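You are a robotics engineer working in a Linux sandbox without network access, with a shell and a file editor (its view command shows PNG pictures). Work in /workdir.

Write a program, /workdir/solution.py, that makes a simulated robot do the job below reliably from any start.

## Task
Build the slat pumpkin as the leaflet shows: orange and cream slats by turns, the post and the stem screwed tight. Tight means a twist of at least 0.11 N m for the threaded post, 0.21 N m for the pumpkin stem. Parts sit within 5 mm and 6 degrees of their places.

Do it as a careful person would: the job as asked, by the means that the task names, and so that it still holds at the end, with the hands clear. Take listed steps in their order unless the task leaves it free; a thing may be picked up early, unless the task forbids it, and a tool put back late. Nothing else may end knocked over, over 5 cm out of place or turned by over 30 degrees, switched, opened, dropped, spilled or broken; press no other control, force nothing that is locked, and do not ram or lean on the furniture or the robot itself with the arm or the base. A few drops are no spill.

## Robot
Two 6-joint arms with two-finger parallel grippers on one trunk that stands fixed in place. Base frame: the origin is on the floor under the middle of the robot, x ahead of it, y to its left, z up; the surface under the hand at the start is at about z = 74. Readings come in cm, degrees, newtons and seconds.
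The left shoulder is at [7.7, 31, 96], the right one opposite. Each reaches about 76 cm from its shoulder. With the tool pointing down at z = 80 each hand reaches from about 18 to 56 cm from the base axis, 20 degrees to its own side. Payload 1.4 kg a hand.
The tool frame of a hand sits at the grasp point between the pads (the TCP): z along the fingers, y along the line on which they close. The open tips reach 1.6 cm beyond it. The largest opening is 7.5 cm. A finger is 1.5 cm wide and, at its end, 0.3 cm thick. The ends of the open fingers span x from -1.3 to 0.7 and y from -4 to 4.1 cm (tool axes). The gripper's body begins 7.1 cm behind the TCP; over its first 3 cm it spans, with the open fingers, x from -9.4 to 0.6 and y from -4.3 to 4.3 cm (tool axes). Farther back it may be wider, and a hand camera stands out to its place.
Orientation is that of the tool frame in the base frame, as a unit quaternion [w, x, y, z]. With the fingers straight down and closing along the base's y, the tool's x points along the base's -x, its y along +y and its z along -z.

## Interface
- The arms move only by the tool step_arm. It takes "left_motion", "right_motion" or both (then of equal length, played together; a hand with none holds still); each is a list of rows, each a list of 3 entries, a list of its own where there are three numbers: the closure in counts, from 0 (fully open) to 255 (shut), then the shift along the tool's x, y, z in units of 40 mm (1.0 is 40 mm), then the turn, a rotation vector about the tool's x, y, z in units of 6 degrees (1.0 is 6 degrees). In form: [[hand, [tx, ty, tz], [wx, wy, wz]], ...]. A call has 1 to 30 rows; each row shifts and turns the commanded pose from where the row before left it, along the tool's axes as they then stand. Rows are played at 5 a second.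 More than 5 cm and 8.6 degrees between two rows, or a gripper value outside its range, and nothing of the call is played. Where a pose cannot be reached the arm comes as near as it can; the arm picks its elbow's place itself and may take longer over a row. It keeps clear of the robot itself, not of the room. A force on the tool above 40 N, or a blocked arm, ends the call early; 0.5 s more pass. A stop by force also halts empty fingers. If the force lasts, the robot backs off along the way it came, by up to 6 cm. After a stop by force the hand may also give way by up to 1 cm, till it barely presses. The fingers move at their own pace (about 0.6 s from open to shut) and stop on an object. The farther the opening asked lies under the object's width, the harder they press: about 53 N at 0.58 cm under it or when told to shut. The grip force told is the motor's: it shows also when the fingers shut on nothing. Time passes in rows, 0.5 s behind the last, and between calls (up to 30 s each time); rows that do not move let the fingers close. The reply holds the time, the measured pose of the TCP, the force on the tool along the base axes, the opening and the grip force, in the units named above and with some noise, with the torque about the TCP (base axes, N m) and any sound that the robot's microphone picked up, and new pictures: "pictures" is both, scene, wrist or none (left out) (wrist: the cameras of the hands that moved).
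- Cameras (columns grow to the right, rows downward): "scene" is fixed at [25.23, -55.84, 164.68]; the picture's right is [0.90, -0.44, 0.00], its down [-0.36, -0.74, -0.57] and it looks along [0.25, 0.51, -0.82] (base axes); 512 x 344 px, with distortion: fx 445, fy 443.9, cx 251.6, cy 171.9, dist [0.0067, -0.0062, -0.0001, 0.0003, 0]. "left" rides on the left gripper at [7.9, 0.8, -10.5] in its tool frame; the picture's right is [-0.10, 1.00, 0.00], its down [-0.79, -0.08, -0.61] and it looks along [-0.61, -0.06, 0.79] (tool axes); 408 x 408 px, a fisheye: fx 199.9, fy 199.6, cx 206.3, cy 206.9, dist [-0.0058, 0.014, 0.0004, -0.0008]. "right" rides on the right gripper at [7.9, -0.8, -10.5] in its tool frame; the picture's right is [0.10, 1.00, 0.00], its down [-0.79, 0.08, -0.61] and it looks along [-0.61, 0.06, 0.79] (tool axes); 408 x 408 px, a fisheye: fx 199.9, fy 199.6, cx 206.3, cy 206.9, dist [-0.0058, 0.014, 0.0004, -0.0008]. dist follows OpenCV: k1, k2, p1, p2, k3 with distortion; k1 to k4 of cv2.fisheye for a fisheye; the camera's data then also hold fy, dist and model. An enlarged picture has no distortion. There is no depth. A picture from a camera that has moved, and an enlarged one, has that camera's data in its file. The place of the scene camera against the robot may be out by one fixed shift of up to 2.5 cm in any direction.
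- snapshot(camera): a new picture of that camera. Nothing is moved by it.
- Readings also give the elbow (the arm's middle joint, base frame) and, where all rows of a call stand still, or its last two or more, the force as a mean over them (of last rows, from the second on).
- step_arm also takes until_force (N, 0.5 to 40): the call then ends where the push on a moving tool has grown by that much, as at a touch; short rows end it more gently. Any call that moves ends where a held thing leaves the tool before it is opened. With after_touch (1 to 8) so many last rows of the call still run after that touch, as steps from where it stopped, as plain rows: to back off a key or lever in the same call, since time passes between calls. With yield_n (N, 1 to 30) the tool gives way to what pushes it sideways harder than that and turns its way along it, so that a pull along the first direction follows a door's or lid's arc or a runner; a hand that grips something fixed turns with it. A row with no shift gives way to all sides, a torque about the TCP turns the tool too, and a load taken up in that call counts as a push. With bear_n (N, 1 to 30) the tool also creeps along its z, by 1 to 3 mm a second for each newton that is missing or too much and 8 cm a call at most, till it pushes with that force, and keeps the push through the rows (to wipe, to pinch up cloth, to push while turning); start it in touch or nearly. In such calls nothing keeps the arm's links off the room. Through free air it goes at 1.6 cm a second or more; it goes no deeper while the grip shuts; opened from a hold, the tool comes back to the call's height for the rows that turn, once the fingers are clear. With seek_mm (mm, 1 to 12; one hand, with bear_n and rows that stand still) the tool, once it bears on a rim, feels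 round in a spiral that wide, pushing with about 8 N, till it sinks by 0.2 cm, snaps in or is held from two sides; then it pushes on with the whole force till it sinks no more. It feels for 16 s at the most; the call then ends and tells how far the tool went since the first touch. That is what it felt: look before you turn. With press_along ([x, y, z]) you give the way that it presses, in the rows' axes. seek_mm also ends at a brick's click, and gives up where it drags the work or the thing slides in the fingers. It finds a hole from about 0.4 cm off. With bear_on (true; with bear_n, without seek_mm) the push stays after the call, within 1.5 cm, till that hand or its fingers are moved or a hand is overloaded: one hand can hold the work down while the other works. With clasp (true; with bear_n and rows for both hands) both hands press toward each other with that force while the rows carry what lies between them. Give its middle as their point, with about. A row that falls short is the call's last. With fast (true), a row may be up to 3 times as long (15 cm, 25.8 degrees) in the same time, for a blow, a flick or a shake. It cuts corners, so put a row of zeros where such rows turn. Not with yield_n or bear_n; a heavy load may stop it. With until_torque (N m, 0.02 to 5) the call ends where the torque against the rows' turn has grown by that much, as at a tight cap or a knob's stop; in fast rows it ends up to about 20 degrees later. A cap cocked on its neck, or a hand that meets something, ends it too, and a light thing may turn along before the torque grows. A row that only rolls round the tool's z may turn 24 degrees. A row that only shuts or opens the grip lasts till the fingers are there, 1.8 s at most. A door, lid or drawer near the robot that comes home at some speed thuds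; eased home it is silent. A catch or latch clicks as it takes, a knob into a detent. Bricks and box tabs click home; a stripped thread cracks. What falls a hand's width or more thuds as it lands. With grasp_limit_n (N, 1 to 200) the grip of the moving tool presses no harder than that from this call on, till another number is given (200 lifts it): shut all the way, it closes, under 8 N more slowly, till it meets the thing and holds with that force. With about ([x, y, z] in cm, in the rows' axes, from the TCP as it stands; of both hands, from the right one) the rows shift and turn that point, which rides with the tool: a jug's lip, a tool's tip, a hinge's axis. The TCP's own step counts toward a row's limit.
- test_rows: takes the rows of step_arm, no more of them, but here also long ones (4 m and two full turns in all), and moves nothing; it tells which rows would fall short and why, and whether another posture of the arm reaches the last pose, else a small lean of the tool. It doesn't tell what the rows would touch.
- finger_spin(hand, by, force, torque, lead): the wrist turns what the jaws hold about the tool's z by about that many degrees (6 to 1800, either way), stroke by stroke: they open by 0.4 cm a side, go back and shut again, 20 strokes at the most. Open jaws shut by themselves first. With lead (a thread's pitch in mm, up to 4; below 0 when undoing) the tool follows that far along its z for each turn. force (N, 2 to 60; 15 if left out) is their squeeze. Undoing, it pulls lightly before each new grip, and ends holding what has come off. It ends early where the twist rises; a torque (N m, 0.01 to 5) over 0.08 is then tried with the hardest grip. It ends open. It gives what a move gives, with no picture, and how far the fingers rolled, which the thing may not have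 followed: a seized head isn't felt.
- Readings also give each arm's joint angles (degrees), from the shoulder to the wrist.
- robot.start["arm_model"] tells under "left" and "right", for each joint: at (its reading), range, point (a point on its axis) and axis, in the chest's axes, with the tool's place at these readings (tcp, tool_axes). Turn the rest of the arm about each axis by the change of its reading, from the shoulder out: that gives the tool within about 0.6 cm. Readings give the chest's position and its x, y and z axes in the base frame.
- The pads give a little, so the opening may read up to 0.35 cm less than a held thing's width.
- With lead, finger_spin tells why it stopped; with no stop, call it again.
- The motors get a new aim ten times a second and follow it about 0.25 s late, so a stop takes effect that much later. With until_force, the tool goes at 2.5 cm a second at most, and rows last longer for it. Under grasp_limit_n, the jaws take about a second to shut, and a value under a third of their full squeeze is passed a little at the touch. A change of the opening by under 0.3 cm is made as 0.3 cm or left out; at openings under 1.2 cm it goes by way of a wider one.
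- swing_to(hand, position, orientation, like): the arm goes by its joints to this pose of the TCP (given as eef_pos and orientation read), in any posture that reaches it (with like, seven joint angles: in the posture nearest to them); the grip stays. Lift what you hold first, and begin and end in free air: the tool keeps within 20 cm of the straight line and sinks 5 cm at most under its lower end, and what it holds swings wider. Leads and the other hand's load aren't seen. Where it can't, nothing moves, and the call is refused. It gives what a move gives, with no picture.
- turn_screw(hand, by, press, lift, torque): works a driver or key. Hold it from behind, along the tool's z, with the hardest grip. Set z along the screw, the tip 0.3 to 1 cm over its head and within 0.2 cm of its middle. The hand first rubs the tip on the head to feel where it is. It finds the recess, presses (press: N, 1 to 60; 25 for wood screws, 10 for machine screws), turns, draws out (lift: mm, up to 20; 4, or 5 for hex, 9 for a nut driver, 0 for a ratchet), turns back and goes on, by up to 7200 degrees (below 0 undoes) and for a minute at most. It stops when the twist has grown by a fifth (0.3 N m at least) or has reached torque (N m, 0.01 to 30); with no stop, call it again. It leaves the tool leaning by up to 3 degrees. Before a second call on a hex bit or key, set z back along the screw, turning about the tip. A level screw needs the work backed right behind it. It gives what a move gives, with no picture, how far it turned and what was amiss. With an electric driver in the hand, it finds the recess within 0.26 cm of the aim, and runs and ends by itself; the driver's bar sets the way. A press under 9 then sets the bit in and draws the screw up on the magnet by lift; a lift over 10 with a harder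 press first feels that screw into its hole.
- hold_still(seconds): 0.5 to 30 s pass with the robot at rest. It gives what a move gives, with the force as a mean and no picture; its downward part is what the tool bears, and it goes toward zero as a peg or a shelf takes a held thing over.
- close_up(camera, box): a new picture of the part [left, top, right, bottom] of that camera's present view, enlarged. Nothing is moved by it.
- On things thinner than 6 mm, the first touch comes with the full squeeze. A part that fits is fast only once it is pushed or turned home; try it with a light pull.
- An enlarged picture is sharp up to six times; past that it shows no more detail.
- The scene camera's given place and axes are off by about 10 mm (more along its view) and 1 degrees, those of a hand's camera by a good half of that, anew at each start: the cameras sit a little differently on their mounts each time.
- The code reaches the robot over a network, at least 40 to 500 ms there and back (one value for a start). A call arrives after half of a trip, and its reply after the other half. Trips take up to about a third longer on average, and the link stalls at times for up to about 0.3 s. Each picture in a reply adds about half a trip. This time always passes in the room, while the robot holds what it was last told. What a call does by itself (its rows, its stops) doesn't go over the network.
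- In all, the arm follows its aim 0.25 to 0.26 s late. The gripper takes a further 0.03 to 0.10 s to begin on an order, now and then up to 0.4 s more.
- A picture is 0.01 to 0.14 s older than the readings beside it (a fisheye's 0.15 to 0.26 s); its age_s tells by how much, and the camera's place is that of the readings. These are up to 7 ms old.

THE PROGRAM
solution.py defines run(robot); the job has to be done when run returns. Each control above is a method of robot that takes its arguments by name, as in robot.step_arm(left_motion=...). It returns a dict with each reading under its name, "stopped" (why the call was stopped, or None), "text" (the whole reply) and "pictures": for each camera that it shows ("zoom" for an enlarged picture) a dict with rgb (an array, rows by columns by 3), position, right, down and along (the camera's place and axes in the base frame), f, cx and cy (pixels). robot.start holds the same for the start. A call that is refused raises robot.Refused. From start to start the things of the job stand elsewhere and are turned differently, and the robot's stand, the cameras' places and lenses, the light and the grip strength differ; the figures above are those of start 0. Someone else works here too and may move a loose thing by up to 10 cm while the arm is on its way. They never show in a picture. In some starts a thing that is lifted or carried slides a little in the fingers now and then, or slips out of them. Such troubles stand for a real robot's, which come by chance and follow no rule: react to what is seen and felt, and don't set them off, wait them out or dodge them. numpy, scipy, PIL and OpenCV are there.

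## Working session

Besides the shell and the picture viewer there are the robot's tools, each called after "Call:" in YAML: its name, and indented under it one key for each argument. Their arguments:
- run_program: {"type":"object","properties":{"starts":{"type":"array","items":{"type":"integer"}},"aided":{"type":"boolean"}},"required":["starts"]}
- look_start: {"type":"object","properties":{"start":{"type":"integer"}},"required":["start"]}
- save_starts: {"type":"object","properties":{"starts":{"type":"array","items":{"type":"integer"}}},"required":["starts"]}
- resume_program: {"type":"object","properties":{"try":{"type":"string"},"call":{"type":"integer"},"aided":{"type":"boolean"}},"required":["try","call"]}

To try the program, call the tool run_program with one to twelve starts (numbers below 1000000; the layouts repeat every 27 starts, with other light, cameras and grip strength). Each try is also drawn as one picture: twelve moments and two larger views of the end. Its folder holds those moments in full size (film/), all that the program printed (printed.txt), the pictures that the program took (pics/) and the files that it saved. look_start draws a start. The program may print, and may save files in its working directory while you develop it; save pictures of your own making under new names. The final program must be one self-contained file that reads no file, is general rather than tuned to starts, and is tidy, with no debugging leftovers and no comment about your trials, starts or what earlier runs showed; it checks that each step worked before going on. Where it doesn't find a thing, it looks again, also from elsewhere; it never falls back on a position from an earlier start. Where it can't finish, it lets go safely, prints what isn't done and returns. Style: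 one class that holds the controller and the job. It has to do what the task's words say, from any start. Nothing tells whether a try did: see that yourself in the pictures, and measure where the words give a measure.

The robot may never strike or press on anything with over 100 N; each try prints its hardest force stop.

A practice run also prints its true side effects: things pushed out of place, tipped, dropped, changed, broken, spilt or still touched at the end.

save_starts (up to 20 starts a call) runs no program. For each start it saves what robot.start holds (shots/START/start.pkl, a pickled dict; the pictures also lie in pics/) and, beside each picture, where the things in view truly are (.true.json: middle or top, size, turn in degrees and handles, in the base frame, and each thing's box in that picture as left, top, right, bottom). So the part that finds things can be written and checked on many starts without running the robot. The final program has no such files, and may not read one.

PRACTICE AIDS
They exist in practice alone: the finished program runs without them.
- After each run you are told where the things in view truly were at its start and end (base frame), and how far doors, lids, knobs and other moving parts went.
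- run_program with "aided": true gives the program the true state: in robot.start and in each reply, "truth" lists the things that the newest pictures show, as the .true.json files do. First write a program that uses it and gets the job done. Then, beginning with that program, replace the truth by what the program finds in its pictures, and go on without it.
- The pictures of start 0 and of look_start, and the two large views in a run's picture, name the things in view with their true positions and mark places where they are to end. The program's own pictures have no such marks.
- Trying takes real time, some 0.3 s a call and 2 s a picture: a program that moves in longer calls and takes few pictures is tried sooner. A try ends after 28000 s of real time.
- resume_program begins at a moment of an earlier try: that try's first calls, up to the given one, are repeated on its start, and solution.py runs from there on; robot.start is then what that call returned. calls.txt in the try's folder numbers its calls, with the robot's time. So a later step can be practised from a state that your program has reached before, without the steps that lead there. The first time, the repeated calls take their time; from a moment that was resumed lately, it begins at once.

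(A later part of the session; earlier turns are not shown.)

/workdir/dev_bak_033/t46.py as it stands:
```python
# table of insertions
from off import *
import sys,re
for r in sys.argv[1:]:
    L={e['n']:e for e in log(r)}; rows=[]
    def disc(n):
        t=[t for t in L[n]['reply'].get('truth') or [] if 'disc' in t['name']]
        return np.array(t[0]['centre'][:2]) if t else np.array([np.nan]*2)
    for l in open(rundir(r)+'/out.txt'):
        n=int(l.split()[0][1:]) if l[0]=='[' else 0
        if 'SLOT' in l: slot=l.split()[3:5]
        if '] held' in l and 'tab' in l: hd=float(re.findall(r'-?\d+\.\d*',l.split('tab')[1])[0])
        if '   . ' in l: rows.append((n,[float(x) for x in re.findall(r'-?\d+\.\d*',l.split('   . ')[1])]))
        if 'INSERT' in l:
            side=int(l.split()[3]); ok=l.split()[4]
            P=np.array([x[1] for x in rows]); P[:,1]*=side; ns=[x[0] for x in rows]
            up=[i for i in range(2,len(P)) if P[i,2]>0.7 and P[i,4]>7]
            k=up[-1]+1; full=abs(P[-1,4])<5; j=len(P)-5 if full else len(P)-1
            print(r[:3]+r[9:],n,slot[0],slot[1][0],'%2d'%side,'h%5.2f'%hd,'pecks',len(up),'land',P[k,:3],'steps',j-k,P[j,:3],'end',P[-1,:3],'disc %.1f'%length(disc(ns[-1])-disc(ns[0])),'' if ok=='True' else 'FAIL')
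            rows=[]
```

```bash
cd /workdir/dev; cat c_disc.py d_parts.py
```

```text
    # ---- Step 1: the disc ----

    def ready_hands(self):
        """Parks both hands, after a look at their fingers against the bare table."""
        for arm in (self.left, self.right):
            for x, y, yaw in ((25, 25, -50), (28, 22, -20), (26, 18, -70)):
                self.travel(arm, tool_pose([x, y * arm.side, 88], yaw * arm.side, 0))
                if self.sight_fingers(arm):
                    break
        self.calibrate()

    def find_disc(self):
        """Searches the table for the disc and measures its place. Gives the hand that is nearer to it."""
        for x, y, yaw in ((49, -1, 0), (49, 1, 0), (36, 10, 0), (36, -10, 0), (60, 8, -20), (60, -8, 20)):
            arm, middle = self.left if y > 0 else self.right, np.array([x, y, DISC_TOP])
            self.travel(arm, self.viewing_pose(arm, middle, yaw, 15, 103))
            score, pose = find_slots(self.close_up(arm, circle(middle, 21), 0), middle, 15, step=0.16)
            if score < 0.15 or pose[0, 3] > TABLE_END - DISC_RADIUS:
                continue
            self.disc_moved(pose)
            arm = self.left if pose[1, 3] > 0 else self.right
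            for pitch, height, doubt in ((25, 99, 6), (30, 90, 3)):
                place = self.disc[:3, 3]
                self.travel(arm, self.viewing_pose(arm, place, self.facing(arm, place), pitch, height))
                if self.sight_disc(arm, doubt) is None:
                    break
                self.calibrate()
            else:
                return arm
        raise RuntimeError('the disc was not found')

    def drag_disc(self, arm):
        """Takes the disc by its stud and slides it to the work spot. Gives whether it kept hold of it."""
        stud, yaw = self.disc[:3, 3] + 0.2 * UP, self.facing(arm, self.disc[:3, 3])

        def grip(pitch, up=0.0):
            end = stud - 0.2 * outward(yaw) + up * UP
            return tool_pose(end - tool_pose([0, 0, 0], yaw, pitch)[:3, :3] @ FINGER_END, yaw, pitch)

        pitch = self.least_pitch(arm, lambda pitch: grip(pitch, 4), range(16, 56, 2))
        if pitch is None:
            raise RuntimeError('the disc is out of reach')
        arm.closure = closure_for(3.2)
        self.glide(arm, grip(pitch, 5), rest=0)
        self.land(arm, grip(pitch, 2), grip(pitch), pace=0.5)
        gripped = 0.35 < self.set_fingers(arm, 0) < 1.2
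        if gripped:
            hand, start = self.hand(arm), self.disc[:3, 3]
            straight = np.clip(start[0] - 42, 0, 6)
            self.glide(arm, shifted(hand, [-straight, 0, 0]), shifted(hand, WORK_SPOT - start), pace=1.0, rest=3)
            self.disc_moved(shifted(self.disc, gap(hand, self.hand(arm))[:3] * [1, 1, 0]))
            gripped = self.holds(arm)
        self.set_fingers(arm, 3.2)
        self.lift(arm, 4)
        arm.closure = closure_for(7.5)
        return gripped

    def sight_disc_all_round(self, arm):
        """Sights the disc from postures like those in which the hand will work. Gives whether it is there."""
        facing = self.facing(arm, WORK_SPOT)
        views = ((-45, 20, 97), (0, 30, 88), (-50, 10, 90), (-100, 12, 93), (10, 5, 87), (60, 15, 89), (100, 12, 92))
        seen = 0
        for swerve, pitch, height in views:
            pose = self.viewing_pose(arm, self.disc[:3, 3], facing + swerve * arm.side, pitch, height)
            if seen:
                self.swing(arm, self.within_reach(arm, pose), rest=2, pace=3.5)
            else:
                self.travel(arm, pose)
            seen += self.sight_disc(arm, 2.0 if seen else 6.0) is not None
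            if seen == 1:
                self.calibrate()
            if not seen or length(self.disc[:3, 3] - WORK_SPOT) > 2.8:
                return False
        return seen >= 5

    def place_disc(self):
        """Slides the disc to the work spot and calibrates both arms on it."""
        self.ready_hands()
        for _ in range(5):
            arm = self.find_disc()
            other = self.left if arm is self.right else self.right
            if self.drag_disc(arm) and self.sight_disc_all_round(arm) and self.sight_disc_all_round(other):
                self.calibrate()
                return
        raise RuntimeError('the disc did not come to the work spot')

    # ---- Keeping track of the work: the disc with all that is on it ----

    def slot_pose(self, slot, disc=None):
        """The pose of a slat that sits in this slot."""
        return (self.disc if disc is None else disc) @ upright([0, 0, 0], 36 * slot)

    def sight_slots(self, view, doubt, yaw_doubt, least=0.3):
        """Measures the disc's pose by its empty slots and its rim. None if it is not near its last place."""
        for slot in self.filled:
            cover(view, carry(self.slot_pose(slot), SLAT_EDGES[:, 0]))
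        if self.top is POST:
            cover(view, carry(self.disc, POST_EDGES[:, 0]))
        slots = slot_edges([slot for slot in range(10) if slot not in self.filled])
        edges = np.vstack([slots, DISC_EDGES])
        poses = poses_about(self.disc, doubt, doubt, yaw_doubt)
        guess = poses[outline_scores(view, edges, poses, 0.12).argmax()]
        guess = fit_outline(view, edges, guess, [1, 1, 0.2, 0.4, 0.4, 5], (0.25, 0.15))[0]
        pose, share, _ = fit_outline(view, slots, guess, [0.3, 0.3, 0.1, 0.3, 0.3, 1], (0.15, 0.1), dark=True)
        if share < 0.5 or outline_scores(view, edges, [pose], 0.12)[0] < least:
            return None
        self.disc = upright([*pose[:2, 3], DISC_TOP], heading(pose[:3, 0]))
        return pose

    def sight_top(self, view, doubt, yaw_doubt):
        """Measures the disc's pose by the top of the pumpkin. None if it is not near its last place."""
        edges = np.vstack([in_slots(SHOULDER_EDGES, self.filled), STUD_EDGES])
        if self.top is CAP:
            edges = np.vstack([moved_edges(CAP_SEAT, CAP_EDGES), cut(STUD_EDGES, CAP_TOP)])
        elif self.top is STEM:
            edges = moved_edges(CAP_SEAT, CAP_EDGES)
            cover(view, carry(self.disc, STEM_EDGES[:, 0] + CAP_TOP * UP))
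        poses = poses_about(self.disc, doubt, doubt, yaw_doubt)
        guess = poses[outline_scores(view, edges, poses, 0.12).argmax()]
        pose, share, _ = fit_outline(view, edges, guess, [0.5, 0.5, 0.2, 0.4, 0.4, 3], (0.25, 0.15, 0.1),
                                     pivot=(0, 0, POST_LENGTH))
        if share < 0.4 or outline_scores(view, edges, [pose], 0.12)[0] < 0.42:
            return None
        self.disc = upright([*carry(pose, [0, 0, POST_LENGTH])[:2], DISC_TOP], heading(pose[:3, 0]))
        return pose

    def sight_work(self, view, doubt, yaw_doubt=9):
        """Measures the disc's pose by what shows best at this stage."""
        pose = self.sight_top(view, doubt, yaw_doubt) if len(self.filled) > 3 else None
        if pose is None and len(self.filled) < 10:
            pose = self.sight_slots(view, doubt, yaw_doubt)
        if pose is None:
            raise LookupError('the disc is not where it was')
        return pose

    def work_points(self):
        """Points round what shows the disc's pose best at this stage."""
        top, rim = circle(self.disc[:3, 3] + 12.5 * UP, 7.5), circle(self.disc[:3, 3], DISC_RADIUS + 1)
        return rim if len(self.filled) <= 3 else top if len(self.filled) == 10 else np.vstack([top, rim])

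    def free_hand(self):
        """The empty hand that suits the work's place best."""
        return min((arm for arm in (self.left, self.right) if arm.load is None),
                   key=lambda arm: -arm.side * self.disc[1, 3] - 3 * (arm is self.busy))

    def search_work(self, view):
        """Searches a picture for the work, far round its last place and at any turn."""
        edges = np.vstack([DISC_EDGES, slot_edges(range(10)) if self.top is None else POST_EDGES,
                           in_slots(cut(SLAT_EDGES, 8.0)[::2], self.filled)])
        poses = poses_about(self.disc, 11, 11, 15, step=0.5, yaw_step=5)
        guess = poses[outline_scores(view, edges, poses, 0.25).argmax()]
        edges = np.vstack([edges, slot_edges([slot for slot in range(10) if slot not in self.filled])])
        poses = poses_about(guess, 0.5, 0.5, 180, step=0.25)
        turns = np.abs(wrap(heading(poses[:, :3, 0].T) - heading(self.disc[:3, 0])))
        self.disc = poses[(outline_scores(view, edges, poses, 0.13) - 0.0004 * turns).argmax()]
        self.sight_work(view, 1.0, 90 if self.top is CAP or self.top is STEM else 9)

    def find_work(self):
        """Looks for the work from above, and if need be from two more sides."""
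        arm, last = self.free_hand(), self.disc
        for swerve in (0, 50, -50):
            middle = carry(last, [0, 0, 6])
            self.travel(arm, self.viewing_pose(arm, middle, self.facing(arm, middle) + swerve, 10, 104))
            try:
                self.search_work(self.close_up(arm, np.vstack([circle(middle + z * UP, 18) for z in (-6, 6)]), 0))
                self.sight_work(self.close_up(arm, self.work_points(), 4), 1.0)
                return
            except LookupError:
                self.disc = last
        raise RuntimeError('the disc was not found again')

    def turn_needed(self):
        """How far the work has to turn for the next slot to point the way that is wanted."""
        if self.next_slot is None:
            return 0.0
        slot, yaw = self.next_slot
        return wrap(yaw - heading(self.slot_pose(slot)[:3, 0]))

    def well_placed(self, leeway=1.0):
        """Whether the work stands near the work spot, where the hand can get at the next slot."""
        if self.next_slot is None:
            return length(self.disc[:3, 3] - WORK_SPOT) < 2.0 * leeway
        rim = carry(self.slot_pose(self.next_slot[0]), [DISC_RADIUS, 0, 0])
        return (length(self.disc[:3, 3] - SLAT_SPOT) < 3.0 * leeway and abs(self.turn_needed()) < 12 * leeway
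                and rim[0] > NEAREST_RIM - leeway)

    def move_work(self, arm):
        """Lifts the work by its top and sets it down at the work spot, turned for the next slot."""
        spin = np.clip(self.turn_needed(), -80, 80)
        facing = self.facing(arm, self.disc[:3, 3]) - spin / 2
        height, width = self.top.handle

        def grip(up=0.0):
            end = carry(self.disc, [0, 0, height])
            lean = self.within_reach(arm, tool_pose(end + 4 * UP, facing, 6))[:3, :3]
            return frame(end + up * UP, lean) @ frame([0, 0, -FINGER_END[2]])

        arm.closure = closure_for(width + 2.4)
        self.travel(arm, grip(4))
        self.sight_work(self.close_up(arm, self.work_points(), 2), 1.6)
        self.land(arm, grip(2.3), grip(), pace=0.5)
        if abs(self.set_fingers(arm, 0) - width) < 0.4:
            hand = self.hand(arm)
            goal = upright(WORK_SPOT if self.next_slot is None else SLAT_SPOT, heading(self.disc[:3, 0]) + spin)
            down = goal @ inverse(self.disc) @ hand
            self.glide(arm, shifted(hand, 2.5 * UP), shifted(down, 2.5 * UP), pace=0.8, rest=2)
            self.glide(arm, down, start=shifted(down, 2.5 * UP), pace=0.3)
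            self.disc = goal
        self.release(arm, width + 2.4)
        self.glide(arm, shifted(self.hand(arm), 4 * UP), pace=1.0, rest=2)
        self.sight_work(self.close_up(arm, self.work_points(), 6), 2.4, 15)

    def arrange_work(self):
        """Sees to it that the work is well placed."""
        for _ in range(6):
            if self.well_placed():
                return
            arm = self.free_hand()
            try:
                if self.top is None:
                    self.drag_disc(arm)
                    self.find_work()
                else:
                    self.move_work(arm)
            except LookupError:
                self.find_work()
        raise RuntimeError('the disc could not be brought to the work spot')

    def persist(self, action, *arguments):
        """Does the action. Where the work is not at its place, fetches it back and begins the action anew."""
        for _ in range(4):
            try:
                return action(*arguments)
            except LookupError:
                self.lift(self.busy, 3)
                self.find_work()
                self.arrange_work()
        raise RuntimeError('the disc cannot be kept in sight')

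    # ---- Fetching the loose parts ----

    def sight_part(self, arm, part, pose, doubt):
        """Measures a standing part near this pose, from where the hand is. None if it is not there."""
        corners = carry(pose, part.shown[::5, 0])
        view = self.close_up(arm, np.vstack([corners + doubt * outward(yaw) for yaw in range(0, 360, 90)]), 4)
        return locate(view, part, pose[:3, 3], doubt, 0.5)

    def find(self, part, places, swerves):
        """Searches the table round these places, and confirms what it finds by a nearer look."""
        for swerve, (x, y) in product(swerves, places):
            arm, middle = self.left if y > 0 else self.right, np.array([x, y, TABLE + part.grip / 2])
            self.travel(arm, self.viewing_pose(arm, middle, self.facing(arm, middle) + swerve, 25, 103))
            view = self.close_up(arm, np.vstack([circle(middle + z * UP, 17) for z in (-3, 6)]), 0)
            pose = locate(view, part, middle, 14, 0.33)
            if pose is not None:
                pose = self.sight_part(arm, part, pose, 2.0)
            if pose is not None:
                return pose
        raise RuntimeError(f'the {part.name} was not found')

    def plan_grip(self, part, pose, steepest):
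        """The hand, yaw and pitch that suit a standing part best, or None."""
        place, plans = carry(pose, [0, 0, part.grip + 2]), []
        for arm in (self.left, self.right):
            for swerve in range(-80, 81, 5) if part is CAP else [0]:
                yaw = self.facing(arm, place) + swerve
                askew = abs(wrap(yaw - heading(pose[:3, 0]), 180)) if part is CAP else 0
                pitches = range(16, steepest + 1, 2) if askew <= 26 else []
                pitch = self.least_pitch(arm, lambda pitch: tool_pose(place, yaw, pitch), pitches)
                if pitch is not None:
                    plans.append((pitch + 0.3 * askew + 0.05 * abs(swerve), arm, yaw, pitch))
        return min(plans, key=lambda plan: plan[0])[1:] if plans else None

    def grip_part(self, part, pose, arm, yaw, pitch):
        """Shuts the fingers on a standing part and lifts it. Gives whether they hold it."""
        def grip(up=0.0):
            return tool_pose(carry(pose, [0, 0, part.grip + up]), yaw, pitch)

        arm.closure = closure_for(7.5)
        self.travel(arm, shifted(grip(5.5), -3 * outward(yaw)))
        seen = self.sight_part(arm, part, pose, 2.0)
        if seen is None:
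            self.glide(arm, shifted(grip(8), -4 * outward(yaw + 35)), rest=2)
            seen = self.sight_part(arm, part, pose, 2.0)
        if seen is None:
            return False
        pose = seen
        arm.closure = closure_for(part.opening)
        self.glide(arm, grip(4.8), pace=1.2, rest=0)
        self.land(arm, grip(2.5), grip(), pace=0.6)
        if abs(self.set_fingers(arm, 0) - part.width) < 0.45:
            held = inverse(self.hand(arm)) @ upright(pose[:3, 3], heading(pose[:3, 0]) if part is CAP else yaw)
            self.lift(arm, 3.5, pace=0.7)
            if self.holds(arm):
                arm.load, arm.held = part.edges, shifted(held, [0, -carry(held, [0, 0, part.grip])[1], 0])
                return True
        self.set_fingers(arm, part.opening)
        self.lift(arm, 5)
        return False

    def pull_cap(self, pose):
        """Hooks the shut fingers over the cap's far rim, clear of its leaves, and draws it nearer."""
        arm = self.left if pose[1, 3] > 0 else self.right
        yaw = self.facing(arm, pose[:3, 3])
        leaves = wrap(heading(pose[:3, 0]) - yaw, 180)
        way = outward(yaw - np.copysign(max(0, 52 - abs(leaves)), leaves))

        def hook(pitch, up, drawn=0.0):
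            end = carry(pose, [0, 0, CAP_HEIGHT + up]) + (CAP_RADIUS + 1.1 - drawn) * way
            return tool_pose(end - tool_pose([0, 0, 0], yaw, pitch)[:3, :3] @ FINGER_END, yaw, pitch)

        pitch = self.least_pitch(arm, lambda pitch: hook(pitch, 1.5), range(20, 56, 2))
        if pitch is None:
            raise RuntimeError('the cap is out of reach')
        arm.closure = closure_for(7.5)
        self.travel(arm, hook(pitch, 5, 6))
        pose = self.sight_part(arm, CAP, pose, 2.0)
        if pose is not None:
            arm.closure = closure_for(0.6)
            self.land(arm, hook(pitch, 1.5), hook(pitch, -0.9))
            self.glide(arm, hook(pitch, -0.9, 6), start=hook(pitch, -0.9), pace=0.5)
            self.glide(arm, hook(pitch, 4, 5), pace=1.0, rest=0)
            arm.closure = closure_for(7.5)

    def fetch(self, part, places):
        """Finds a part and lifts it. Gives the hand that holds it."""
        for attempt in range(9):
            pose = self.find(part, places, np.roll([0, 25, -25], attempt // 3))
            places = [pose[:2, 3], *places]
            plan = self.plan_grip(part, pose, 40 if part is CAP else 56)
            if plan is None and part is CAP:
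                self.pull_cap(pose)
            elif plan is None:
                raise RuntimeError(f'the {part.name} is out of reach')
            elif self.grip_part(part, pose, *plan):
                return plan[0]
        raise RuntimeError(f'the {part.name} could not be picked up')

    # ---- Steps 2, 5 and 6: the parts that go on a stud ----

    def sight_mating(self, arm, part):
        """Measures the held part and the free stud in one picture.

        Gives the place of the part's foot when it just touches the stud.
        """
        if not self.holds(arm):
            raise RuntimeError(f'the {part.name} slipped out')
        view = self.close_up(arm, np.vstack([self.work_points(), carry(self.carried(arm), part.edges[:, 0])]), 6)
        arm.held = track_held([view], self.hand(arm), part, arm.held)
        cover(view, carry(self.carried(arm), part.edges[:, 0]))
        return carry(self.sight_work(view, 1.6), [0, 0, part.stud - part.mouth])

    def set_on_stud(self, arm, part, yaw):
        """Pecks at the free stud with the held part till it is seen to have sunk onto it."""
        tip = carry(self.disc, [0, 0, part.stud])
        self.travel(arm, self.holding(arm, tip + 3.5 * UP, yaw))
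        tip = self.sight_mating(arm, part) + part.mouth * UP
        self.glide(arm, self.holding(arm, tip + 1.2 * UP, yaw), rest=2)
        self.reckon_aim(arm, 0.5)
        seat, bias = self.sight_mating(arm, part), np.zeros(3)
        for ahead, aside in 3 * PECKS:
            aimed = seat + ahead * outward(yaw) + aside * outward(yaw + 90)
            self.peck(arm, self.holding(arm, aimed + bias, yaw), 1.3, 0.8)
            bias += 0.6 * (aimed - self.carried(arm)[:3, 3]) * [1, 1, 0]
            seat = self.sight_mating(arm, part)
            foot = self.carried(arm)[:3, 3]
            miss, ray = foot - seat, foot - self.camera(arm)[:3, 3]
            if miss[2] < -0.37 and length(miss[:2]) < 0.45:
                return
            if abs(miss[2]) < 0.3:
                seat += 0.7 * ray * miss[2] / ray[2]    # the two touch: a gap between them is an error in depth
            if miss[2] < -0.2:
                self.lift(arm, 0.6 - miss[2], pace=0.5)
        raise RuntimeError(f'the {part.name} did not go onto its stud')

    def start_thread(self, arm, part):
        """Sets the held part on its stud and turns it on far enough to stand by itself."""
        facing = self.facing(arm, self.disc[:3, 3])
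        self.set_on_stud(arm, part, facing + 55)
        foot = self.carried(arm)[:3, 3] - 0.5 * UP
        self.glide(arm, *[self.holding(arm, foot, facing + yaw) for yaw in range(50, -66, -5)])
        self.top = part
        self.release(arm, part.opening)
        self.lift(arm, 5.5)

    def twist(self, arm, height, press):
        """Takes the part on the disc's axis at this height and gives it half a turn, pressing it down.

        The disc is kept at the work spot meanwhile. Gives the twists felt on the way, in N m.
        """
        place = carry(self.disc, [0, 0, height])
        start = self.facing(arm, place) + 90
        self.glide(arm, tool_pose(place, start - 90, 0), tool_pose(place, start - 12, 0), rest=0)
        self.land(arm, tool_pose(place, start - 8, 0), tool_pose(place, start, 0))
        self.set_fingers(arm, 0)
        if not self.holds(arm):
            raise RuntimeError('the fingers found nothing to turn')
        held = inverse(self.hand(arm)) @ upright(place, start)
        pull = (WORK_SPOT - place) * [1, 1, 0]
        pull /= max(1.0, length(pull))
        poses = [upright(place - press * UP + pull * share, start - 180 * share) @ inverse(held)
                 for share in np.linspace(0, 1, 4)]
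        self.glide(arm, poses[0])
        twists = []
        for here, there in zip(poses, poses[1:]):
            self.glide(arm, there, start=here)
            twists.append(self.reading[arm.name + '_moment'][2])
        self.disc = upright([*carry(self.hand(arm) @ held, [0, 0, 0])[:2], DISC_TOP], heading(self.disc[:3, 0]))
        return twists

    def screw_tight(self, arm, part, height, wanted):
        """Turns the part on, stroke by stroke, till it takes the disc along with this twist."""
        def over(up):
            return tool_pose(carry(self.disc, [0, 0, height + up]), self.facing(arm, self.disc[:3, 3]) - 30, 0)

        def sight():
            self.sight_work(self.close_up(arm, self.work_points(), 2), 1.2, 90 if part is STEM else 18)

        opening, press = part.width + 2.0, 0.6
        arm.closure = closure_for(opening)
        if length(gap(self.hand(arm), over(0))[:2]) > 5:
            self.travel(arm, over(5.5))
        self.glide(arm, over(5.5), rest=2)
        sight()
        self.glide(arm, over(3), over(0), pace=0.8, rest=0)
        for _ in range(18):
            twists = self.twist(arm, height, press)
            self.release(arm, opening)
            sight()
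            if min(twists[-2:]) > wanted:
                self.lift(arm, 5)
                return
            if twists[-1] > 0.13:
                press = min(press + 1.0, 3.6)
        raise RuntimeError(f'the {part.name} did not get tight')

    def fit_post(self):
        """Step 2: lifts the post over the slats and screws it onto the disc's stud."""
        self.survey_racks()
        y = min(slat.pose[1, 3] for slat in self.racked if slat.arm is self.left)
        arm = self.fetch(POST, [(62, y + 3), (62, y - 10), (66, y + 14)])
        self.lift(arm, CLEAR - 1 - self.carried(arm)[2, 3], pace=0.9)
        self.persist(self.start_thread, arm, POST)
        self.persist(self.screw_tight, arm, POST, 12.6, 0.2)

    def set_cap(self, arm):
        """Lowers the held cap over the stud and the slats' horns, with its leaves in line with two slats."""
        def in_line(yaw):
            return yaw + wrap(heading(self.disc[:3, 0]) + looking(inverse(arm.held)) - yaw, 36)

        yaw = in_line(self.facing(arm, self.disc[:3, 3]))
        self.set_on_stud(arm, CAP, yaw)
        seated = self.holding(arm, [*self.carried(arm)[:2, 3], DISC_TOP + CAP_SEAT[2, 3] - 1.0], in_line(yaw))
        self.glide(arm, seated, pace=0.3)
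        self.disc, self.top = upright(self.disc[:3, 3], heading((seated @ arm.held)[:3, 0])), CAP
        self.release(arm, 6.8)
        self.lift(arm, 4.5)

    def check_cap(self, arm):
        top = carry(self.disc, [0, 0, CAP_TOP])
        self.travel(arm, self.viewing_pose(arm, top, self.facing(arm, top), 20, 99))
        if self.sight_work(self.close_up(arm, self.work_points(), 4), 1.4)[2, 3] > DISC_TOP + 0.45:
            raise RuntimeError('the cap does not sit')

    def fit_cap(self):
        """Step 5: sets the leaf cap on."""
        self.arrange_work()
        arm = self.fetch(CAP, [(62, -22), (62, -3), (56, -36), (62, 16), (46, -20), (46, 2)])
        self.persist(self.set_cap, arm)
        self.persist(self.check_cap, arm)

    def fit_stem(self):
        """Step 6: screws the stem onto the post."""
        arm = self.fetch(STEM, [(61, 9), (62, -8), (62, 26), (46, 8), (62, -26), (46, -12)])
        self.persist(self.start_thread, arm, STEM)
        self.persist(self.screw_tight, arm, STEM, CAP_TOP + 3.7, 0.33)
```

```bash
cd /workdir/dev; cat e_slats.py f_job.py; cat z_dev.py; cat mk.sh e23.py o.sh off.py
```

```text
    # ---- Steps 3 and 4: the slats ----

    def survey_rack(self, arm):
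        """Finds the five slats in the rack on this hand's side."""
        for y, height in ((24, 101), (17, 99), (31, 103)):
            middle = np.array([48.0, y * arm.side, RACK_TOP])
            self.travel(arm, self.within_reach(arm, self.viewing_pose(arm, middle + [2, 0, 5], 0, 25, height)))
            view = self.close_up(arm, [middle + [x, y, z] for x in (-6, 10) for y in (-17, 17) for z in (0, 13)], 0)
            poses = poses_about(upright(middle), 9, 20.5, step=RACK_PITCH / 16)
            scores = outline_scores(view, SLAT_EDGES, poses, 0.13).reshape(-1, 161)
            rows = sum(scores[:, 16 * k:16 * k + 97] for k in range(5)) / 5
            row, column = np.unravel_index(rows.argmax(), rows.shape)
            found = poses.reshape(-1, 161, 4, 4)[row, column:column + 65:16]
            if rows.max() > 0.35 and scores[row, column:column + 65:16].min() > 0.2:
                return [SimpleNamespace(arm=arm, pose=pose, redness=slat_redness(view, pose)) for pose in found]
        raise RuntimeError(f'the {arm.name} rack of slats was not found')

    def survey_racks(self):
        """Finds all ten slats; the five redder ones are the orange ones."""
        self.racked = self.survey_rack(self.right) + self.survey_rack(self.left)
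        for rank, slat in enumerate(sorted(self.racked, key=lambda slat: slat.redness)):
            slat.colour = 'cream' if rank < 5 else 'orange'

    def pick_slat(self, slat):
        """Lifts a slat out of its rack. Gives whether the fingers hold it."""
        arm, planned = slat.arm, inverse(tool_pose(SLAT_GRIP, 0, SLAT_PITCH))
        arm.closure = closure_for(2.8)
        self.travel(arm, shifted(slat.pose @ inverse(planned), [-2, 0, 8]))
        view = self.close_up(arm, carry(slat.pose, SLAT_EDGES[:, 0]), 20)
        poses = poses_about(slat.pose, 1.2, 1.6)
        scores = outline_scores(view, SLAT_EDGES, poses, 0.1, even=True) - 0.1 * abs(poses[:, 0, 3] - slat.pose[0, 3])
        pose, share, _ = fit_outline(view, SLAT_EDGES, poses[scores.argmax()], [0.2, 0.5, 0.15, 0.5, 0.3, 2],
                                     pivot=(5, 0, 0))
        if share < 0.4:
            return False
        grip = pose @ inverse(planned)
        self.glide(arm, shifted(grip, 5.5 * UP), rest=0)
        self.land(arm, shifted(grip, 2.5 * UP), grip, pace=0.7)
        self.set_fingers(arm, 0)
        held = inverse(self.hand(arm)) @ pose
        held = frame(held[:3, 3] * [1, 0, 1], turn(gap(planned, held)[3:] * [0, 1, 0]) @ planned[:3, :3])
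        lifted = shifted(self.hand(arm), 3 * UP)
        self.glide(arm, lifted, pace=0.7, rest=0)
        if not self.holds(arm):
            self.set_fingers(arm, 2.8)
            return False
        arm.load, arm.held = SLAT_EDGES, held
        self.glide(arm, shifted(lifted, [-9, 0, CLEAR + 11.5 - lifted[2, 3]]), pace=2.5, rest=0)
        return True

    def view_held_slat(self, arm):
        if not self.holds(arm):
            raise RuntimeError('a slat slipped out')
        view = self.close_up(arm, carry(self.carried(arm), SLAT_EDGES[:, 0]), 18)
        view.hidden[:] = 0      # the edges that count lie in front of the fingers
        return view

    def sight_held_slat(self, arm, earlier, gripped):
        """Measures how the slat has slid and turned since it was gripped, by a new view and one from elsewhere."""
        view = self.view_held_slat(arm)
        earlier.pose = view.pose
        arm.held = track_held([earlier, view], self.hand(arm), SLAT, gripped)

    @staticmethod
    def slat_over(seat, held, out, aside, up, lean=10.0, tilt=0.0):
        """The tool's pose that has the tab's outer end so far from where it enters the slot."""
        corner = frame([TAB_CORNER[0] + out, aside, up], turn([tilt, lean, 0]))
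        return seat @ corner @ frame(-TAB_CORNER) @ inverse(held)

    def insert_slat(self, arm, seat, side):
        """Sets the tab's lowest corner down beside the slot, slides it in and presses the slat home.

        Gives whether the slat has gone down by the depth of its tab.
        """
        tip = carry(arm.held, TAB_CORNER)

        def at(out, aside, up, lean=10.0, tilt=6.0):
            return self.slat_over(seat, arm.held, out, side * aside, up, lean, -side * tilt)

        def tip_now():
            return (carry(inverse(seat) @ self.hand(arm), tip) - [TAB_CORNER[0], 0, 0]) * [1, side, 1]

        def lead(out, aside, down):
            return self.push_lead(arm, tip, seat[:3, :3] @ [out, side * aside, -down])

        wanted, landed = np.array([-0.19, -0.2]), np.full(3, np.inf)
        self.glide(arm, at(1.0, 0, 1.7), rest=0)
        self.land(arm, at(*wanted, 1.5), at(*wanted, 0.45))
        aimed = wanted + 0.8 * (wanted - tip_now()[:2])
        for _ in range(6):
            self.peck(arm, at(*aimed, 0), 1.2, 0.4)
            last, landed = landed, tip_now()
            if landed[2] > 0.28 and abs(landed[2] - last[2]) > 0.12:    # it may have stopped in the air
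                self.reckon_aim(arm, 0.7)
            elif np.abs(landed[:2] - wanted).max() < 0.15 or landed[2] < -0.3 and abs(landed[1]) < 0.15:
                break
            else:
                aimed += 0.9 * (wanted - landed[:2])
        if landed[2] > 0.7:
            return False
        resting = arm.aim.copy()
        for force in np.arange(1.2, 4.1, 0.55):
            reply = self.ease(arm, resting + lead(0.22 * force, force, 0.5), 2)
            slid, sunk = tip_now()[1] - 0.16 * force, landed[2] - tip_now()[2]
            if slid > (1.8 if sunk > 0.35 else 1.2) or cut_short(reply):
                return False
            if slid > max(-0.05, landed[1] + 0.1) or sunk > 0.2:
                break
        out, level = tip_now()[0], max(landed[2], -0.15)
        self.ease(arm, resting + lead(1.8, 0.8, 2.0), 3)
        self.glide(arm, at(out, slid, level - 0.2, 9, 0), start=at(out, slid, level), lead=lead(1.3, 0.4, 2))
        self.glide(arm, at(0, slid, level - 0.5, 3, 0), at(0, slid, level - 1.3, 0, 0), pace=0.25,
                   start=at(out, slid, level - 0.2, 9, 0), lead=lead(0.7, 0, 2.5))
        self.ease(arm, arm.aim + lead(-0.7, 0, 1.5), 2)
        return tip_now()[2] < min(level, 0.3) - 0.85

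    def set_slat(self, arm, slot):
        """Carries the held slat to its slot and seats it there."""
        def beside(up, farther=0.0):
            seat = self.slot_pose(slot)
            eye = carry(inverse(seat) @ self.slat_over(seat, arm.held, 0, 0, up, 7.5), CAMERA_PLACE)
            return self.slat_over(seat, arm.held, max(3.5, POST_RADIUS - eye[0]) + farther, 0, up, 7.5)

        def look(points):
            view = self.close_up(arm, points, 4)
            cover(view, carry(self.carried(arm), SLAT_EDGES[:, 0]))
            return view

        side = 1 if wrap(heading(self.slot_pose(slot)[:3, 0]) - self.facing(arm, self.disc[:3, 3])) > 0 else -1
        gripped = arm.held
        for attempt in range(9):
            self.travel(arm, self.within_reach(arm, beside(CLEAR - DISC_TOP)))
            from_above = self.sight_work(look(self.work_points()), 2.0)
            if not self.well_placed(1.4):
                raise LookupError('the disc has strayed')
            aloft = self.view_held_slat(arm)
            self.glide(arm, beside(1.7, 2.2 * (attempt % 2)), pace=2.0, rest=2)
            self.sight_held_slat(arm, aloft, gripped)
            around = carry(self.slot_pose(slot), [[x, y, 0] for x in (0, 9) for y in (-5, 5)])
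            seen = self.sight_slots(look(around), 1.6, 9, 0.18)
            if seen is None and attempt == 0:
                continue
            seat = self.slot_pose(slot, from_above if seen is None else seen)
            if self.insert_slat(arm, seat, side if attempt % 3 < 2 else -side):
                self.release(arm, 1.9)
                self.lift(arm, 4.5)
                return
            self.ease(arm, arm.motors, 2)
            self.lift(arm, DISC_TOP + 1.4 - carry(self.carried(arm), TAB_CORNER)[2], pace=0.6)
        raise RuntimeError('a slat did not go into its slot')

    def check_slat(self, arm, slot):
        """Looks down on the slat just set, to see that it stands in its slot."""
        for swerve in (0, 20):
            self.travel(arm, self.within_reach(arm, self.slot_pose(slot) @ tool_pose([8.5, 0, 25], swerve, 10)))
            view = self.close_up(arm, np.vstack([circle(self.disc[:3, 3] + z * UP, 10) for z in (0, 12)]), 2)
            fingers = view.hidden.copy()
            seat = self.slot_pose(slot, self.sight_work(view, 3.0))
            view.hidden = fingers
            if outline_scores(view, SLAT_EDGES, poses_about(seat, 0.4, 0.4), 0.13).max() > 0.4:
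                return
        raise RuntimeError('a slat does not stand in its slot')

    def fit_slats(self, colour):
        """Sets the five slats of this colour into every other slot.

        One slot points straight ahead. Each hand fills slots that point away from its own side.
        """
        slats = sorted((slat for slat in self.racked if slat.colour == colour),
                       key=lambda slat: (slat.arm is self.right, abs(slat.pose[1, 3])))
        first = min((slot for slot in range(10) if slot not in self.filled),
                    key=lambda slot: abs(wrap(heading(self.slot_pose(slot)[:3, 0]) + 144)))
        for index, slat in sorted(enumerate(slats), key=lambda job: job[1].arm is not self.busy):
            arm, slot = slat.arm, (first + 2 * index) % 10
            self.next_slot = slot, arm.side * min(arm.side * (72 * index - 144), 36)
            self.arrange_work()
            if not any(self.pick_slat(slat) for _ in range(3)):
                raise RuntimeError(f'one of the {colour} slats could not be picked up')
            self.persist(self.set_slat, arm, slot)
            self.filled.add(slot)
            self.next_slot = None
            self.persist(self.check_slat, arm, slot)

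    # ---- The whole job ----

    def let_go(self, arm):
        """Sets down whatever the hand holds, beside the pumpkin, and parks the hand."""
        if arm.load is not None and self.holds(arm):
            self.lift(arm, 3)
            spot = tool_pose([34, 24 * arm.side, TABLE], 0, np.degrees(np.arccos(-self.hand(arm)[2, 2])))
            self.travel(arm, shifted(spot, (self.hang(arm, spot) + 2) * UP))
            self.lift(arm, -2.3, pace=0.4)
        if arm is self.busy:
            self.release(arm, min(7.5, self.width(arm) + 1.5))
            self.lift(arm, 5)
            self.park(arm)

    def steps(self):
        return [('the disc', self.place_disc), ('the post', self.fit_post),
                ('the orange slats', lambda: self.fit_slats('orange')),
                ('the cream slats', lambda: self.fit_slats('cream')),
                ('the leaf cap', self.fit_cap), ('the stem', self.fit_stem)]

    def build(self):
        steps, troubles = self.steps(), (RuntimeError, LookupError, ValueError, self.robot.Refused)
        try:
            while steps:
                steps[0][1]()
                steps.pop(0)
            print('The pumpkin is built.')
        except troubles as trouble:
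            print(f'Stopped: {trouble}. Not done: {", ".join(name for name, _ in steps)}.')
        for arm in sorted((self.left, self.right), key=lambda arm: arm is not self.busy):
            try:
                self.let_go(arm)
            except troubles as trouble:
                print(f'The {arm.name} hand could not be parked: {trouble}.')


import sys, pickle, os, traceback, time
np.set_printoptions(precision=2, suppress=True, linewidth=170)
def fix_top(b):
    if 'top' not in b.__dict__: b.top=CAP if b.cap_set else POST if b.post_set else None
    elif b.top is not None: b.top={'post':POST,'cap':CAP,'stem':STEM}[b.top.name]
class Dev(PumpkinBuilder):
    def __init__(self, robot, state=None):
        self.log=[]; self.truth={}; self.out=open('out.txt','w',buffering=1); self.ncall=0
        if state:
            if isinstance(state,tuple): self.__dict__.update(pickle.loads(pickle.load(open(f'/workdir/runs/{state[0]}/states.pkl','rb'))[state[1]]))
            else: self.__dict__.update(pickle.load(open(state,'rb')))
            self.robot=robot
            if 'left_eef_pos' in robot.start: self.reading=robot.start
        else: super().__init__(robot)
        for k,v in dict(watch=None,next_slot=None).items(): self.__dict__.setdefault(k,v)
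        self.filled=set(self.filled); fix_top(self)
        for a in (self.left,self.right): a.lens.rgb=np.zeros((408,408,0)); a.__dict__.setdefault('load',None); a.__dict__.setdefault('held',None)
        self.states={}
        self.note_truth(robot.start)
    def say(self,*a): print('[%d %.0f]'%(self.ncall,self.reading['time']),*a,file=self.out)
    def note_truth(self,r):
        if r.get('truth'):
            self.things=r['truth']
            for t in r['truth']: self.truth[t['name']]=t
    def call(self, control, **kw):
        r=super().call(control,**kw); self.ncall+=1; self.note_truth(r)
        e={k:v for k,v in r.items() if k!='pictures'}
        pics={c:dict(p,rgb=cv2.imencode('.png',p['rgb'])[1].tobytes()) for c,p in (r.get('pictures') or {}).items()}
        self.log.append(dict(n=self.ncall,control=control,kw=kw,reply=e,pics=pics,disc=self.disc,
            arms={a.name:dict(motors=a.motors.copy(),aim=a.aim.copy(),way=a.way.copy(),hand=self.hand(a),camera=self.camera(a),mount=a.mount) for a in (self.left,self.right)}))
        for l in r['text'].split('\n'):
            k=l.split(':')[0]
            if not (k=='time' or k.startswith(('left_','right_','chest')) or 'joints allow' in l or 'cx and cy of its own' in l or l.startswith('truth') or not l.strip()): self.say('   >',l[:300])
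        if control!='step_arm': self.keep()
        return r
    def play(self,*a,**k):
        r=super().play(*a,**k); self.keep()
        if self.watch:
            arm=a[0]; seat,held,pt,ref=self.watch; S=inverse(seat)@self.hand(arm)@held; tip=carry(held,pt)
            A=np.array([self.push_lead(arm,tip,seat[:3,k]) for k in range(3)]).T
            F=np.linalg.lstsq(A/FRICTION[:,None],(arm.aim-arm.motors)/FRICTION,rcond=None)[0]
            self.say('   .',carry(S,pt)-ref,turn_vector(S).round(1),'F',F.round(1))
        return r
    def insert_slat(self,arm,seat,side):
        self.watch=(seat,arm.held,TAB_CORNER,[4.85,0,0]); r=super().insert_slat(arm,seat,side); self.watch=None
        self.say('INSERT',side,r); return r
    def sight_held_slat(self,arm,earlier,held):
        super().sight_held_slat(arm,earlier,held); h=arm.held; D=inverse(held)@h; P=self.carried(arm); C=np.array([5.22,0,5.75]); tr=''
        ts=[t for t in getattr(self,'things',[]) if 'slat' in t['name']]
        if ts: t=min(ts,key=lambda t:length(np.array(t['centre'])-carry(P,C))); tr=('T',carry(inverse(P),t['centre'])-C,t['tilt'],round(np.degrees(np.arccos(P[2,2]))))
        self.say('held',h is not held,'tab',carry(D,TAB_CORNER)-TAB_CORNER,turn_vector(D)[1].round(1),*tr); self.log[-1]['fit2']=(HELD_SLAT_EDGES,P); self.log[-1]['held0']=held; self.keep()
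    def sight_slots(self,view,*a):
        p=super().sight_slots(view,*a); self.log[-1]['fit']=('slots',p); self.log[-1]['hidden']=np.packbits(view.hidden)
        self.say('disc',None if p is None else (p[:3,3],turn_vector(p))); return p
    def sight_top(self,view,*a):
        p=super().sight_top(view,*a); self.log[-1]['fit']=(moved_edges(CAP_SEAT,CAP_EDGES) if self.top is not POST else np.vstack([in_slots(SHOULDER_EDGES,self.filled),STUD_EDGES]),p); self.log[-1]['hidden']=np.packbits(view.hidden)
        self.say('top',None if p is None else (carry(p,[0,0,STUD_TIP]),turn_vector(p))); return p
    def sight_part(self,arm,part,pose,doubt):
        p=super().sight_part(arm,part,pose,doubt); self.log[-1]['fit']=(part.shown,p); self.say('part',part.name,None if p is None else (p[:3,3],turn_vector(p))); return p
    def twist(self,arm,place,press):
        t=super().twist(arm,place,press); self.say('twist',press,np.array(t),self.disc[:2,3],'z',self.hand(arm)[2,3].round(2),self.width(arm)); return t
    def set_on_stud(self,arm,part,yaw):
        self.pk=True; super().set_on_stud(arm,part,yaw); self.pk=None; self.say('ONSTUD',part.name)
    def peck(self,arm,pose,rise,sink):
        super().peck(arm,pose,rise,sink)
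        if getattr(self,'pk',None): self.say('peck',self.carried(arm)[:3,3],'aimed',(pose@arm.held)[:3,3])
    def sight_mating(self,arm,part):
        held=arm.held
        try: seat=super().sight_mating(arm,part)
        finally:
            P=self.carried(arm); D=inverse(held)@arm.held; self.say('held',part.name,arm.held is not held,D[:3,3],turn_vector(D)); self.log[-1]['fit2']=(part.in_hand,P); self.log[-1]['held0']=held
        tr=''
        t=[v for k,v in self.truth.items() if part.name in k]; q=self.truth.get('slotted disc')
        if t and q: tr=('T',np.array(t[0]['centre'][:2])-q['centre'][:2],t[0]['tilt'],t[0]['foot_top_z'][0])
        self.say('mate miss',P[:3,3]-seat,'mid',(carry(P,[0,0,part.edges[:,0,2].max()/2])-seat)[:2],'lean',np.degrees(P[:2,2]),*tr); return seat
    def grip_part(self,part,pose,arm,yaw,pitch):
        h=super().grip_part(part,pose,arm,yaw,pitch); self.say('GRIP',part.name,arm.name,round(yaw),pitch,self.width(arm),h and carry(arm.held,[0,0,part.grip])); return h
    def drag_disc(self,arm):
        r=super().drag_disc(arm); self.say('DRAG',r,self.disc[:3,3]); return r
    def pull_cap(self,pose):
        self.say('PULL',pose[:3,3]); super().pull_cap(pose)
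    def find_work(self):
        self.say('FINDWORK',self.disc[:3,3]); super().find_work(); self.say('FOUND',self.disc[:3,3])
    def move_work(self,arm):
        self.say('MOVE',arm.name,self.disc[:2,3],round(heading(self.disc[:3,0])),'by',round(self.turn_needed())); super().move_work(arm); self.say('MOVED',self.disc[:2,3],round(heading(self.disc[:3,0])))
    def sight_disc(self,arm,doubt):
        p=super().sight_disc(arm,doubt); self.log[-1]['fit']=('slots',p); self.say('sd',arm.name,None if p is None else p[:3,3]); return p
    def pick_slat(self,slat):
        h=super().pick_slat(slat); self.say('PICKED',slat.arm.name,slat.colour,round(slat.redness,2),slat.pose[:3,3],self.width(slat.arm),h and carry(slat.arm.held,SLAT_GRIP)); return h
    def set_slat(self,arm,slot):
        self.say('SLOT',slot,arm.name,round(heading(self.slot_pose(slot)[:3,0]))); self.keep(); super().set_slat(arm,slot)
    def light(self):
        d={k:v for k,v in self.__dict__.items() if k not in('robot','log','out','states')}
        if self.top is not None: d['top']=SimpleNamespace(name=self.top.name)
        d['reading']={k:v for k,v in self.reading.items() if k!='pictures'}
        return pickle.dumps(d)
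    def keep(self): self.states[self.ncall]=self.light()
    def show(self,arm,tag=''):
        H=self.hand(arm); r=self.reading; n=arm.name
        self.say(tag,n,'p',H[:3,3],'q-aim',arm.motors-arm.aim,'F',r[n+'_force'],'M',r[n+'_moment'],'w',r[n+'_width'],r[n+'_finger_force'])
    def tell(self,*names,cam='scene'):
        self.call('snapshot',camera=cam)
        for t in self.things:
            if any(n in t['name'] for n in names): self.say('   T',t['name'],t['centre'],t['yaw'],t['tilt'],t['foot_top_z'],{k:v for k,v in t.items() if k not in('name','centre','yaw','tilt','foot_top_z','size','box')})
    def checkpoint(self,tag):
        self.keep(); open(f'state_{tag}.pkl','wb').write(self.light()); self.say('CHECKPOINT',tag,'call',self.ncall)
    def finish(self): pickle.dump(self.log,open('log.pkl','wb')); pickle.dump(self.states,open('states.pkl','wb'))
def devrun(robot,f,state=None):
    d=Dev(robot,state)
    try: f(d)
    except Exception: d.say(traceback.format_exc()); print('EXC',traceback.format_exc()[-300:])
    finally: d.finish()
#!/bin/bash
cd /workdir/dev; cat [a-y]_*.py z_dev.py "$@" > ../solution.py; cat [a-y]_*.py > sol.py; python3 -m py_compile ../solution.py
def job(d,first=0):
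    for name,step in d.steps()[first:]:
        d.say('STEP',name); d.keep(); step()
        if d.robot.start.get('truth'): d.tell('disc','post')
    d.let_go(d.busy); print('done')
def run(robot): devrun(robot,job)
#!/bin/bash
cat /workdir/runs/$1*/out.txt | grep -v 'taken\|True$' | sed 's/\] \[/][/g; s/  */ /g; s/\[ /[/g; s/ \]/]/g; s/array//g; s/np.float64//g' | cut -c1-${2:-200}
import sys,glob,pickle
from sol import *
from PIL import Image
np.set_printoptions(precision=2, suppress=True, linewidth=170)
def rundir(r): return (glob.glob(f'/workdir/runs/{r}') or glob.glob(f'/workdir/runs/{r}*'))[0]
def state(r,tag):
    b=PumpkinBuilder.__new__(PumpkinBuilder); b.__dict__.update(pickle.load(open(f'{rundir(r)}/state_{tag}.pkl','rb'))); return b
def log(r): return pickle.load(open(f'{rundir(r)}/log.pkl','rb'))
def pic(e):
    c,p=list(e['pics'].items())[0]; p=dict(p,rgb=cv2.imdecode(np.frombuffer(p['rgb'],np.uint8),1)); cam=e['kw'].get('camera',c)
    return make_view(p,e['arms'][cam]['camera'] if cam!='scene' else None)
def mont(ims,out='/workdir/m1.png',cols=4,labels=None,scale=1):
    sys.path.insert(0,'/workdir'); from mont import mont as m
    m([np.clip(i,0,255).astype(np.uint8) for i in ims],out,cols,scale,[str(l) for l in labels] if labels is not None else None)
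def sheet(r,ns=None,out='/workdir/m1.png',cols=4,scale=1):
    L=[e for e in log(r) if e['pics'] and (ns is None or e['n'] in ns)]
    mont([pic(e).rgb for e in L],out,cols,[e['n'] for e in L],scale)
def draw(im,view,pts,col=(0,255,0),k=1):
    for u in project(view,pts): cv2.circle(im,(int(round((u[0]+.5)*k-.5)),int(round((u[1]+.5)*k-.5))),0 if k==1 else 1,col,-1)
    return im
def overlay(view,edges,pose,col=(0,255,0),im=None):
    im=np.clip(view.rgb,0,255).astype(np.uint8).copy() if im is None else im
    o=edges[on_outline(edges,carry(inverse(pose),view.pose[:3,3]))]; px=project(view,carry(pose,o[:,0])); px=px[in_sight(view,px)]
    for u in px: cv2.circle(im,(int(round(u[0])),int(round(u[1]))),1,col,-1)
    return im
def fits(r,ns=None,cols=5,scale=0.7,gain=1.0,out='/workdir/m1.png'):
    ims=[];lab=[]
    for e in log(r):
        if not e['pics'] or e['control']!='close_up' or (ns is not None and e['n'] not in ns): continue
        v=pic(e); im=np.clip(v.rgb*gain,0,255).astype(np.uint8)
        if 'hidden' in e:
            v.hidden=np.unpackbits(e['hidden'])[:v.hidden.size].reshape(v.hidden.shape)
            cv2.drawContours(im,cv2.findContours(v.hidden,cv2.RETR_LIST,cv2.CHAIN_APPROX_NONE)[0],-1,(0,120,255),1)
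        if 'fit' in e and e['fit'][1] is not None:
            k,p=e['fit']; E={'slat':SLAT_EDGES,'slots':np.vstack([slot_edges(range(10)),DISC_EDGES])}[k] if isinstance(k,str) else k
            overlay(v,E,p,im=im)
        if 'fit2' in e: v.hidden[:]=0; overlay(v,*e['fit2'],col=(0,255,255),im=im)
        ims.append(im); lab.append(e['n'])
    mont(ims,out,cols,lab,scale)
_S={}
def at(r,n):
    if r not in _S: _S[r]=pickle.load(open(rundir(r)+'/states.pkl','rb'))
    b=PumpkinBuilder.__new__(PumpkinBuilder); b.__dict__.update(pickle.loads(_S[r][n]))
    if 'top' not in b.__dict__: b.top=CAP if b.cap_set else POST if b.post_set else None
    elif b.top is not None: b.top={'post':POST,'cap':CAP,'stem':STEM}[b.top.name]
    return b
```

```bash
cd /workdir/dev; ls ../runs | tail -30; cat t46.py; ./o.sh 038_start45 170 | awk '/\[6[5-9][0-9] /' | head -70
```

```text
033_start17
033_start26
033_start3
033_start6
034_start3
035_start16
035_start26
035_start3
035_start4
035_start7
035_start9
036_start9
037_start27
037_start37
037_start38
037_start40
037_start41
037_start42
037_start45
037_start47
038_start37
038_start45
038_start48
038_start49
038_start50
038_start51
038_start52
038_start59
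038_start62
038_start65
# table of insertions
from off import *
import sys,re
num=lambda s:[float(x) for x in re.findall(r'-?\d+\.\d*',s)]
for r in sys.argv[1:]:
    L={e['n']:e for e in log(r)}; rows=[]
    def disc(n):
        t=[t for t in L[n]['reply'].get('truth') or [] if 'disc' in t['name']]
        return np.array(t[0]['centre'][:2]) if t else np.array([np.nan]*2)
    for l in open(rundir(r)+'/out.txt'):
        n=int(l.split()[0][1:]) if l[0]=='[' else 0
        if 'SLOT' in l: slot=l.split()[4:6]
        if '] held' in l and 'tab' in l: hd=num(l.split('tab')[1])
        if '   . ' in l: rows.append((n,num(l.split('   . ')[1])))
        if 'INSERT' in l:
            side=int(l.split()[3]); ok=l.split()[4]
            P=np.array([x[1] for x in rows]); P[:,1]*=side; ns=[x[0] for x in rows]
            np_=[len(L[k]['kw'].get('left_motion') or L[k]['kw'].get('right_motion')) for k in ns]
            pk=[i for i in range(3,len(P)) if np_[i]>=6 and P[i,4]>6 and P[i-1,2]>P[i,2]+0.3 and P[i-1,2]>0.5]; k=pk[-1] if pk else 2; full=abs(P[-1,4])<5; j=len(P)-5 if full else len(P)-1
            f=lambda v:' '.join('%5.2f'%x for x in v)
            print(r[9:],n,slot[0][0],'%4s'%slot[1],'h',f([hd[0],hd[2]]),'pk',len(pk),'land',f(P[k,:3]),'st',j-k,f(P[j,:3]),'end',f(P[-1,:3]),'d%.1f'%length(disc(ns[-1])-disc(ns[0])),'' if ok=='True' else 'FAIL')
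            rows=[]
[654 1090] top (([29.49, -0.33, 91.69]), ([-0.04, 0.02, -39.73]))
[657 1093] held True tab [-1.37 -0.02 -0.28] 7.1 T [0.03 0.08 -0.91] 8 15
[658 1093] disc (([29.39, -0.49, 76.57]), ([-0.08, -0.05, -39.88]))
[659 1097] . [0.89 0.33 1.21][6.1 10.4 0.4] F [-0.1 -0.2 2.7]
[660 1098] . [-0.11 0.16 1.][6. 10.3 -0.2] F [0.1 -0.1 0.9]
[661 1099] . [-0.17 0.15 0.82][6.1 9.8 0.3] F [0.4 0.5 -1.4]
[662 1100] . [-0.48 0.03 1.1][5.9 10.4 -0.1] F [-0.1 0. -0.4]
[663 1102] . [0.17 0.25 0.81][6.1 9.1 -0.2] F [1.4 1.2 -8.2]
[664 1103] . [-0.54 0.31 0.87][6.2 10.3 0.2] F [-0.6 -0.5 2.4]
[665 1105] . [0.08 0.33 0.63][6.4 9.3 0.] F [1.2 1.1 -7.6]
[666 1106] . [-0.17 0.26 0.67][6.1 9.7 0.2] F [-1. -1. 3.]
[667 1108] . [0.65 0.28 0.37][6.2 8.3 -0.1] F [0.5 0.9 -5.8]
[668 1109] . [0.36 0.34 0.44][6.4 8.9 0.] F [-2.3 -1. 7.5]
[669 1112] . [1.2 0.37 0.1][6.5 7.7 -0.1] F [-0.1 0.6 -4.6]
[670 1113] . [0.52 0.32 0.16][6.9 7.5 -0.2] F [-3.3 -0.9 6.1]
[671 1116] . [0.91 0.35 -0.][7.1 6.5 -0.3] F [-0.8 0.5 -4.1]
[672 1118] . [-0.06 0.25 0.05][7.1 6.9 -0.4] F [-3.9 -1.2 7.2]
[673 1121] . [0.36 0.28 -0.1][7.1 5.8 -0.] F [-1.4 -0. -2.8]
[674 1122] . [0.42 0.06 -0.13][6.8 5.7 -0.2] F [-1.3 -1. -3.1]
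[675 1123] . [0.44 -0.03 -0.15][6.6 5.6 -0.2] F [-1.2 -1.5 -3.]
[676 1125] . [0.47 -0.24 -0.16][6.4 5.6 -0.3] F [-1.1 -1.9 -3.3]
[677 1126] . [0.5 -0.36 -0.17][6.3 5.6 -0.5] F [-1. -2.3 -3.2]
[678 1127] . [0.43 -0.87 -0.6][5.3 5.7 -0.8] F [-1.4 -2.7 -1.]
[679 1129] . [0.59 -0.53 -0.62][5.7 5.3 -0.6] F [-0.7 -0.5 -1.7]
[680 1130] . [1.21 -0.52 -1.29][0.5 8. -0.5] F [-0.9 -1. 3.3]
[681 1134] . [2.39 -0.32 -1.01][0.5 -3.6 -0.6] F [-1.4 0.1 0.5]
[682 1135] . [2.36 -0.29 -1.06][0.6 -3.7 -0.5] F [-2.4 0. -0.6]
[689 1144] top (([28.79, 1.05, 91.62]), ([-0. , -0.02, -41.07]))
[690 1144] T slotted disc [28.8, 0.9, 75.8] 67.0 0 [74.0, 77.6] {}
[690 1144] T threaded post [28.8, 0.9, 84.1] -67.0 0 [76.4, 91.7] {}
[690 1144] STEP the leaf cap
[694 1153] part cap (([63.84, -18.34, 73.68]), ([0.24, 0.29, 133.36]))
[697 1164] part cap (([63.8 , -18.05, 73.87]), ([-0.08, 0.37, 133.16]))
```

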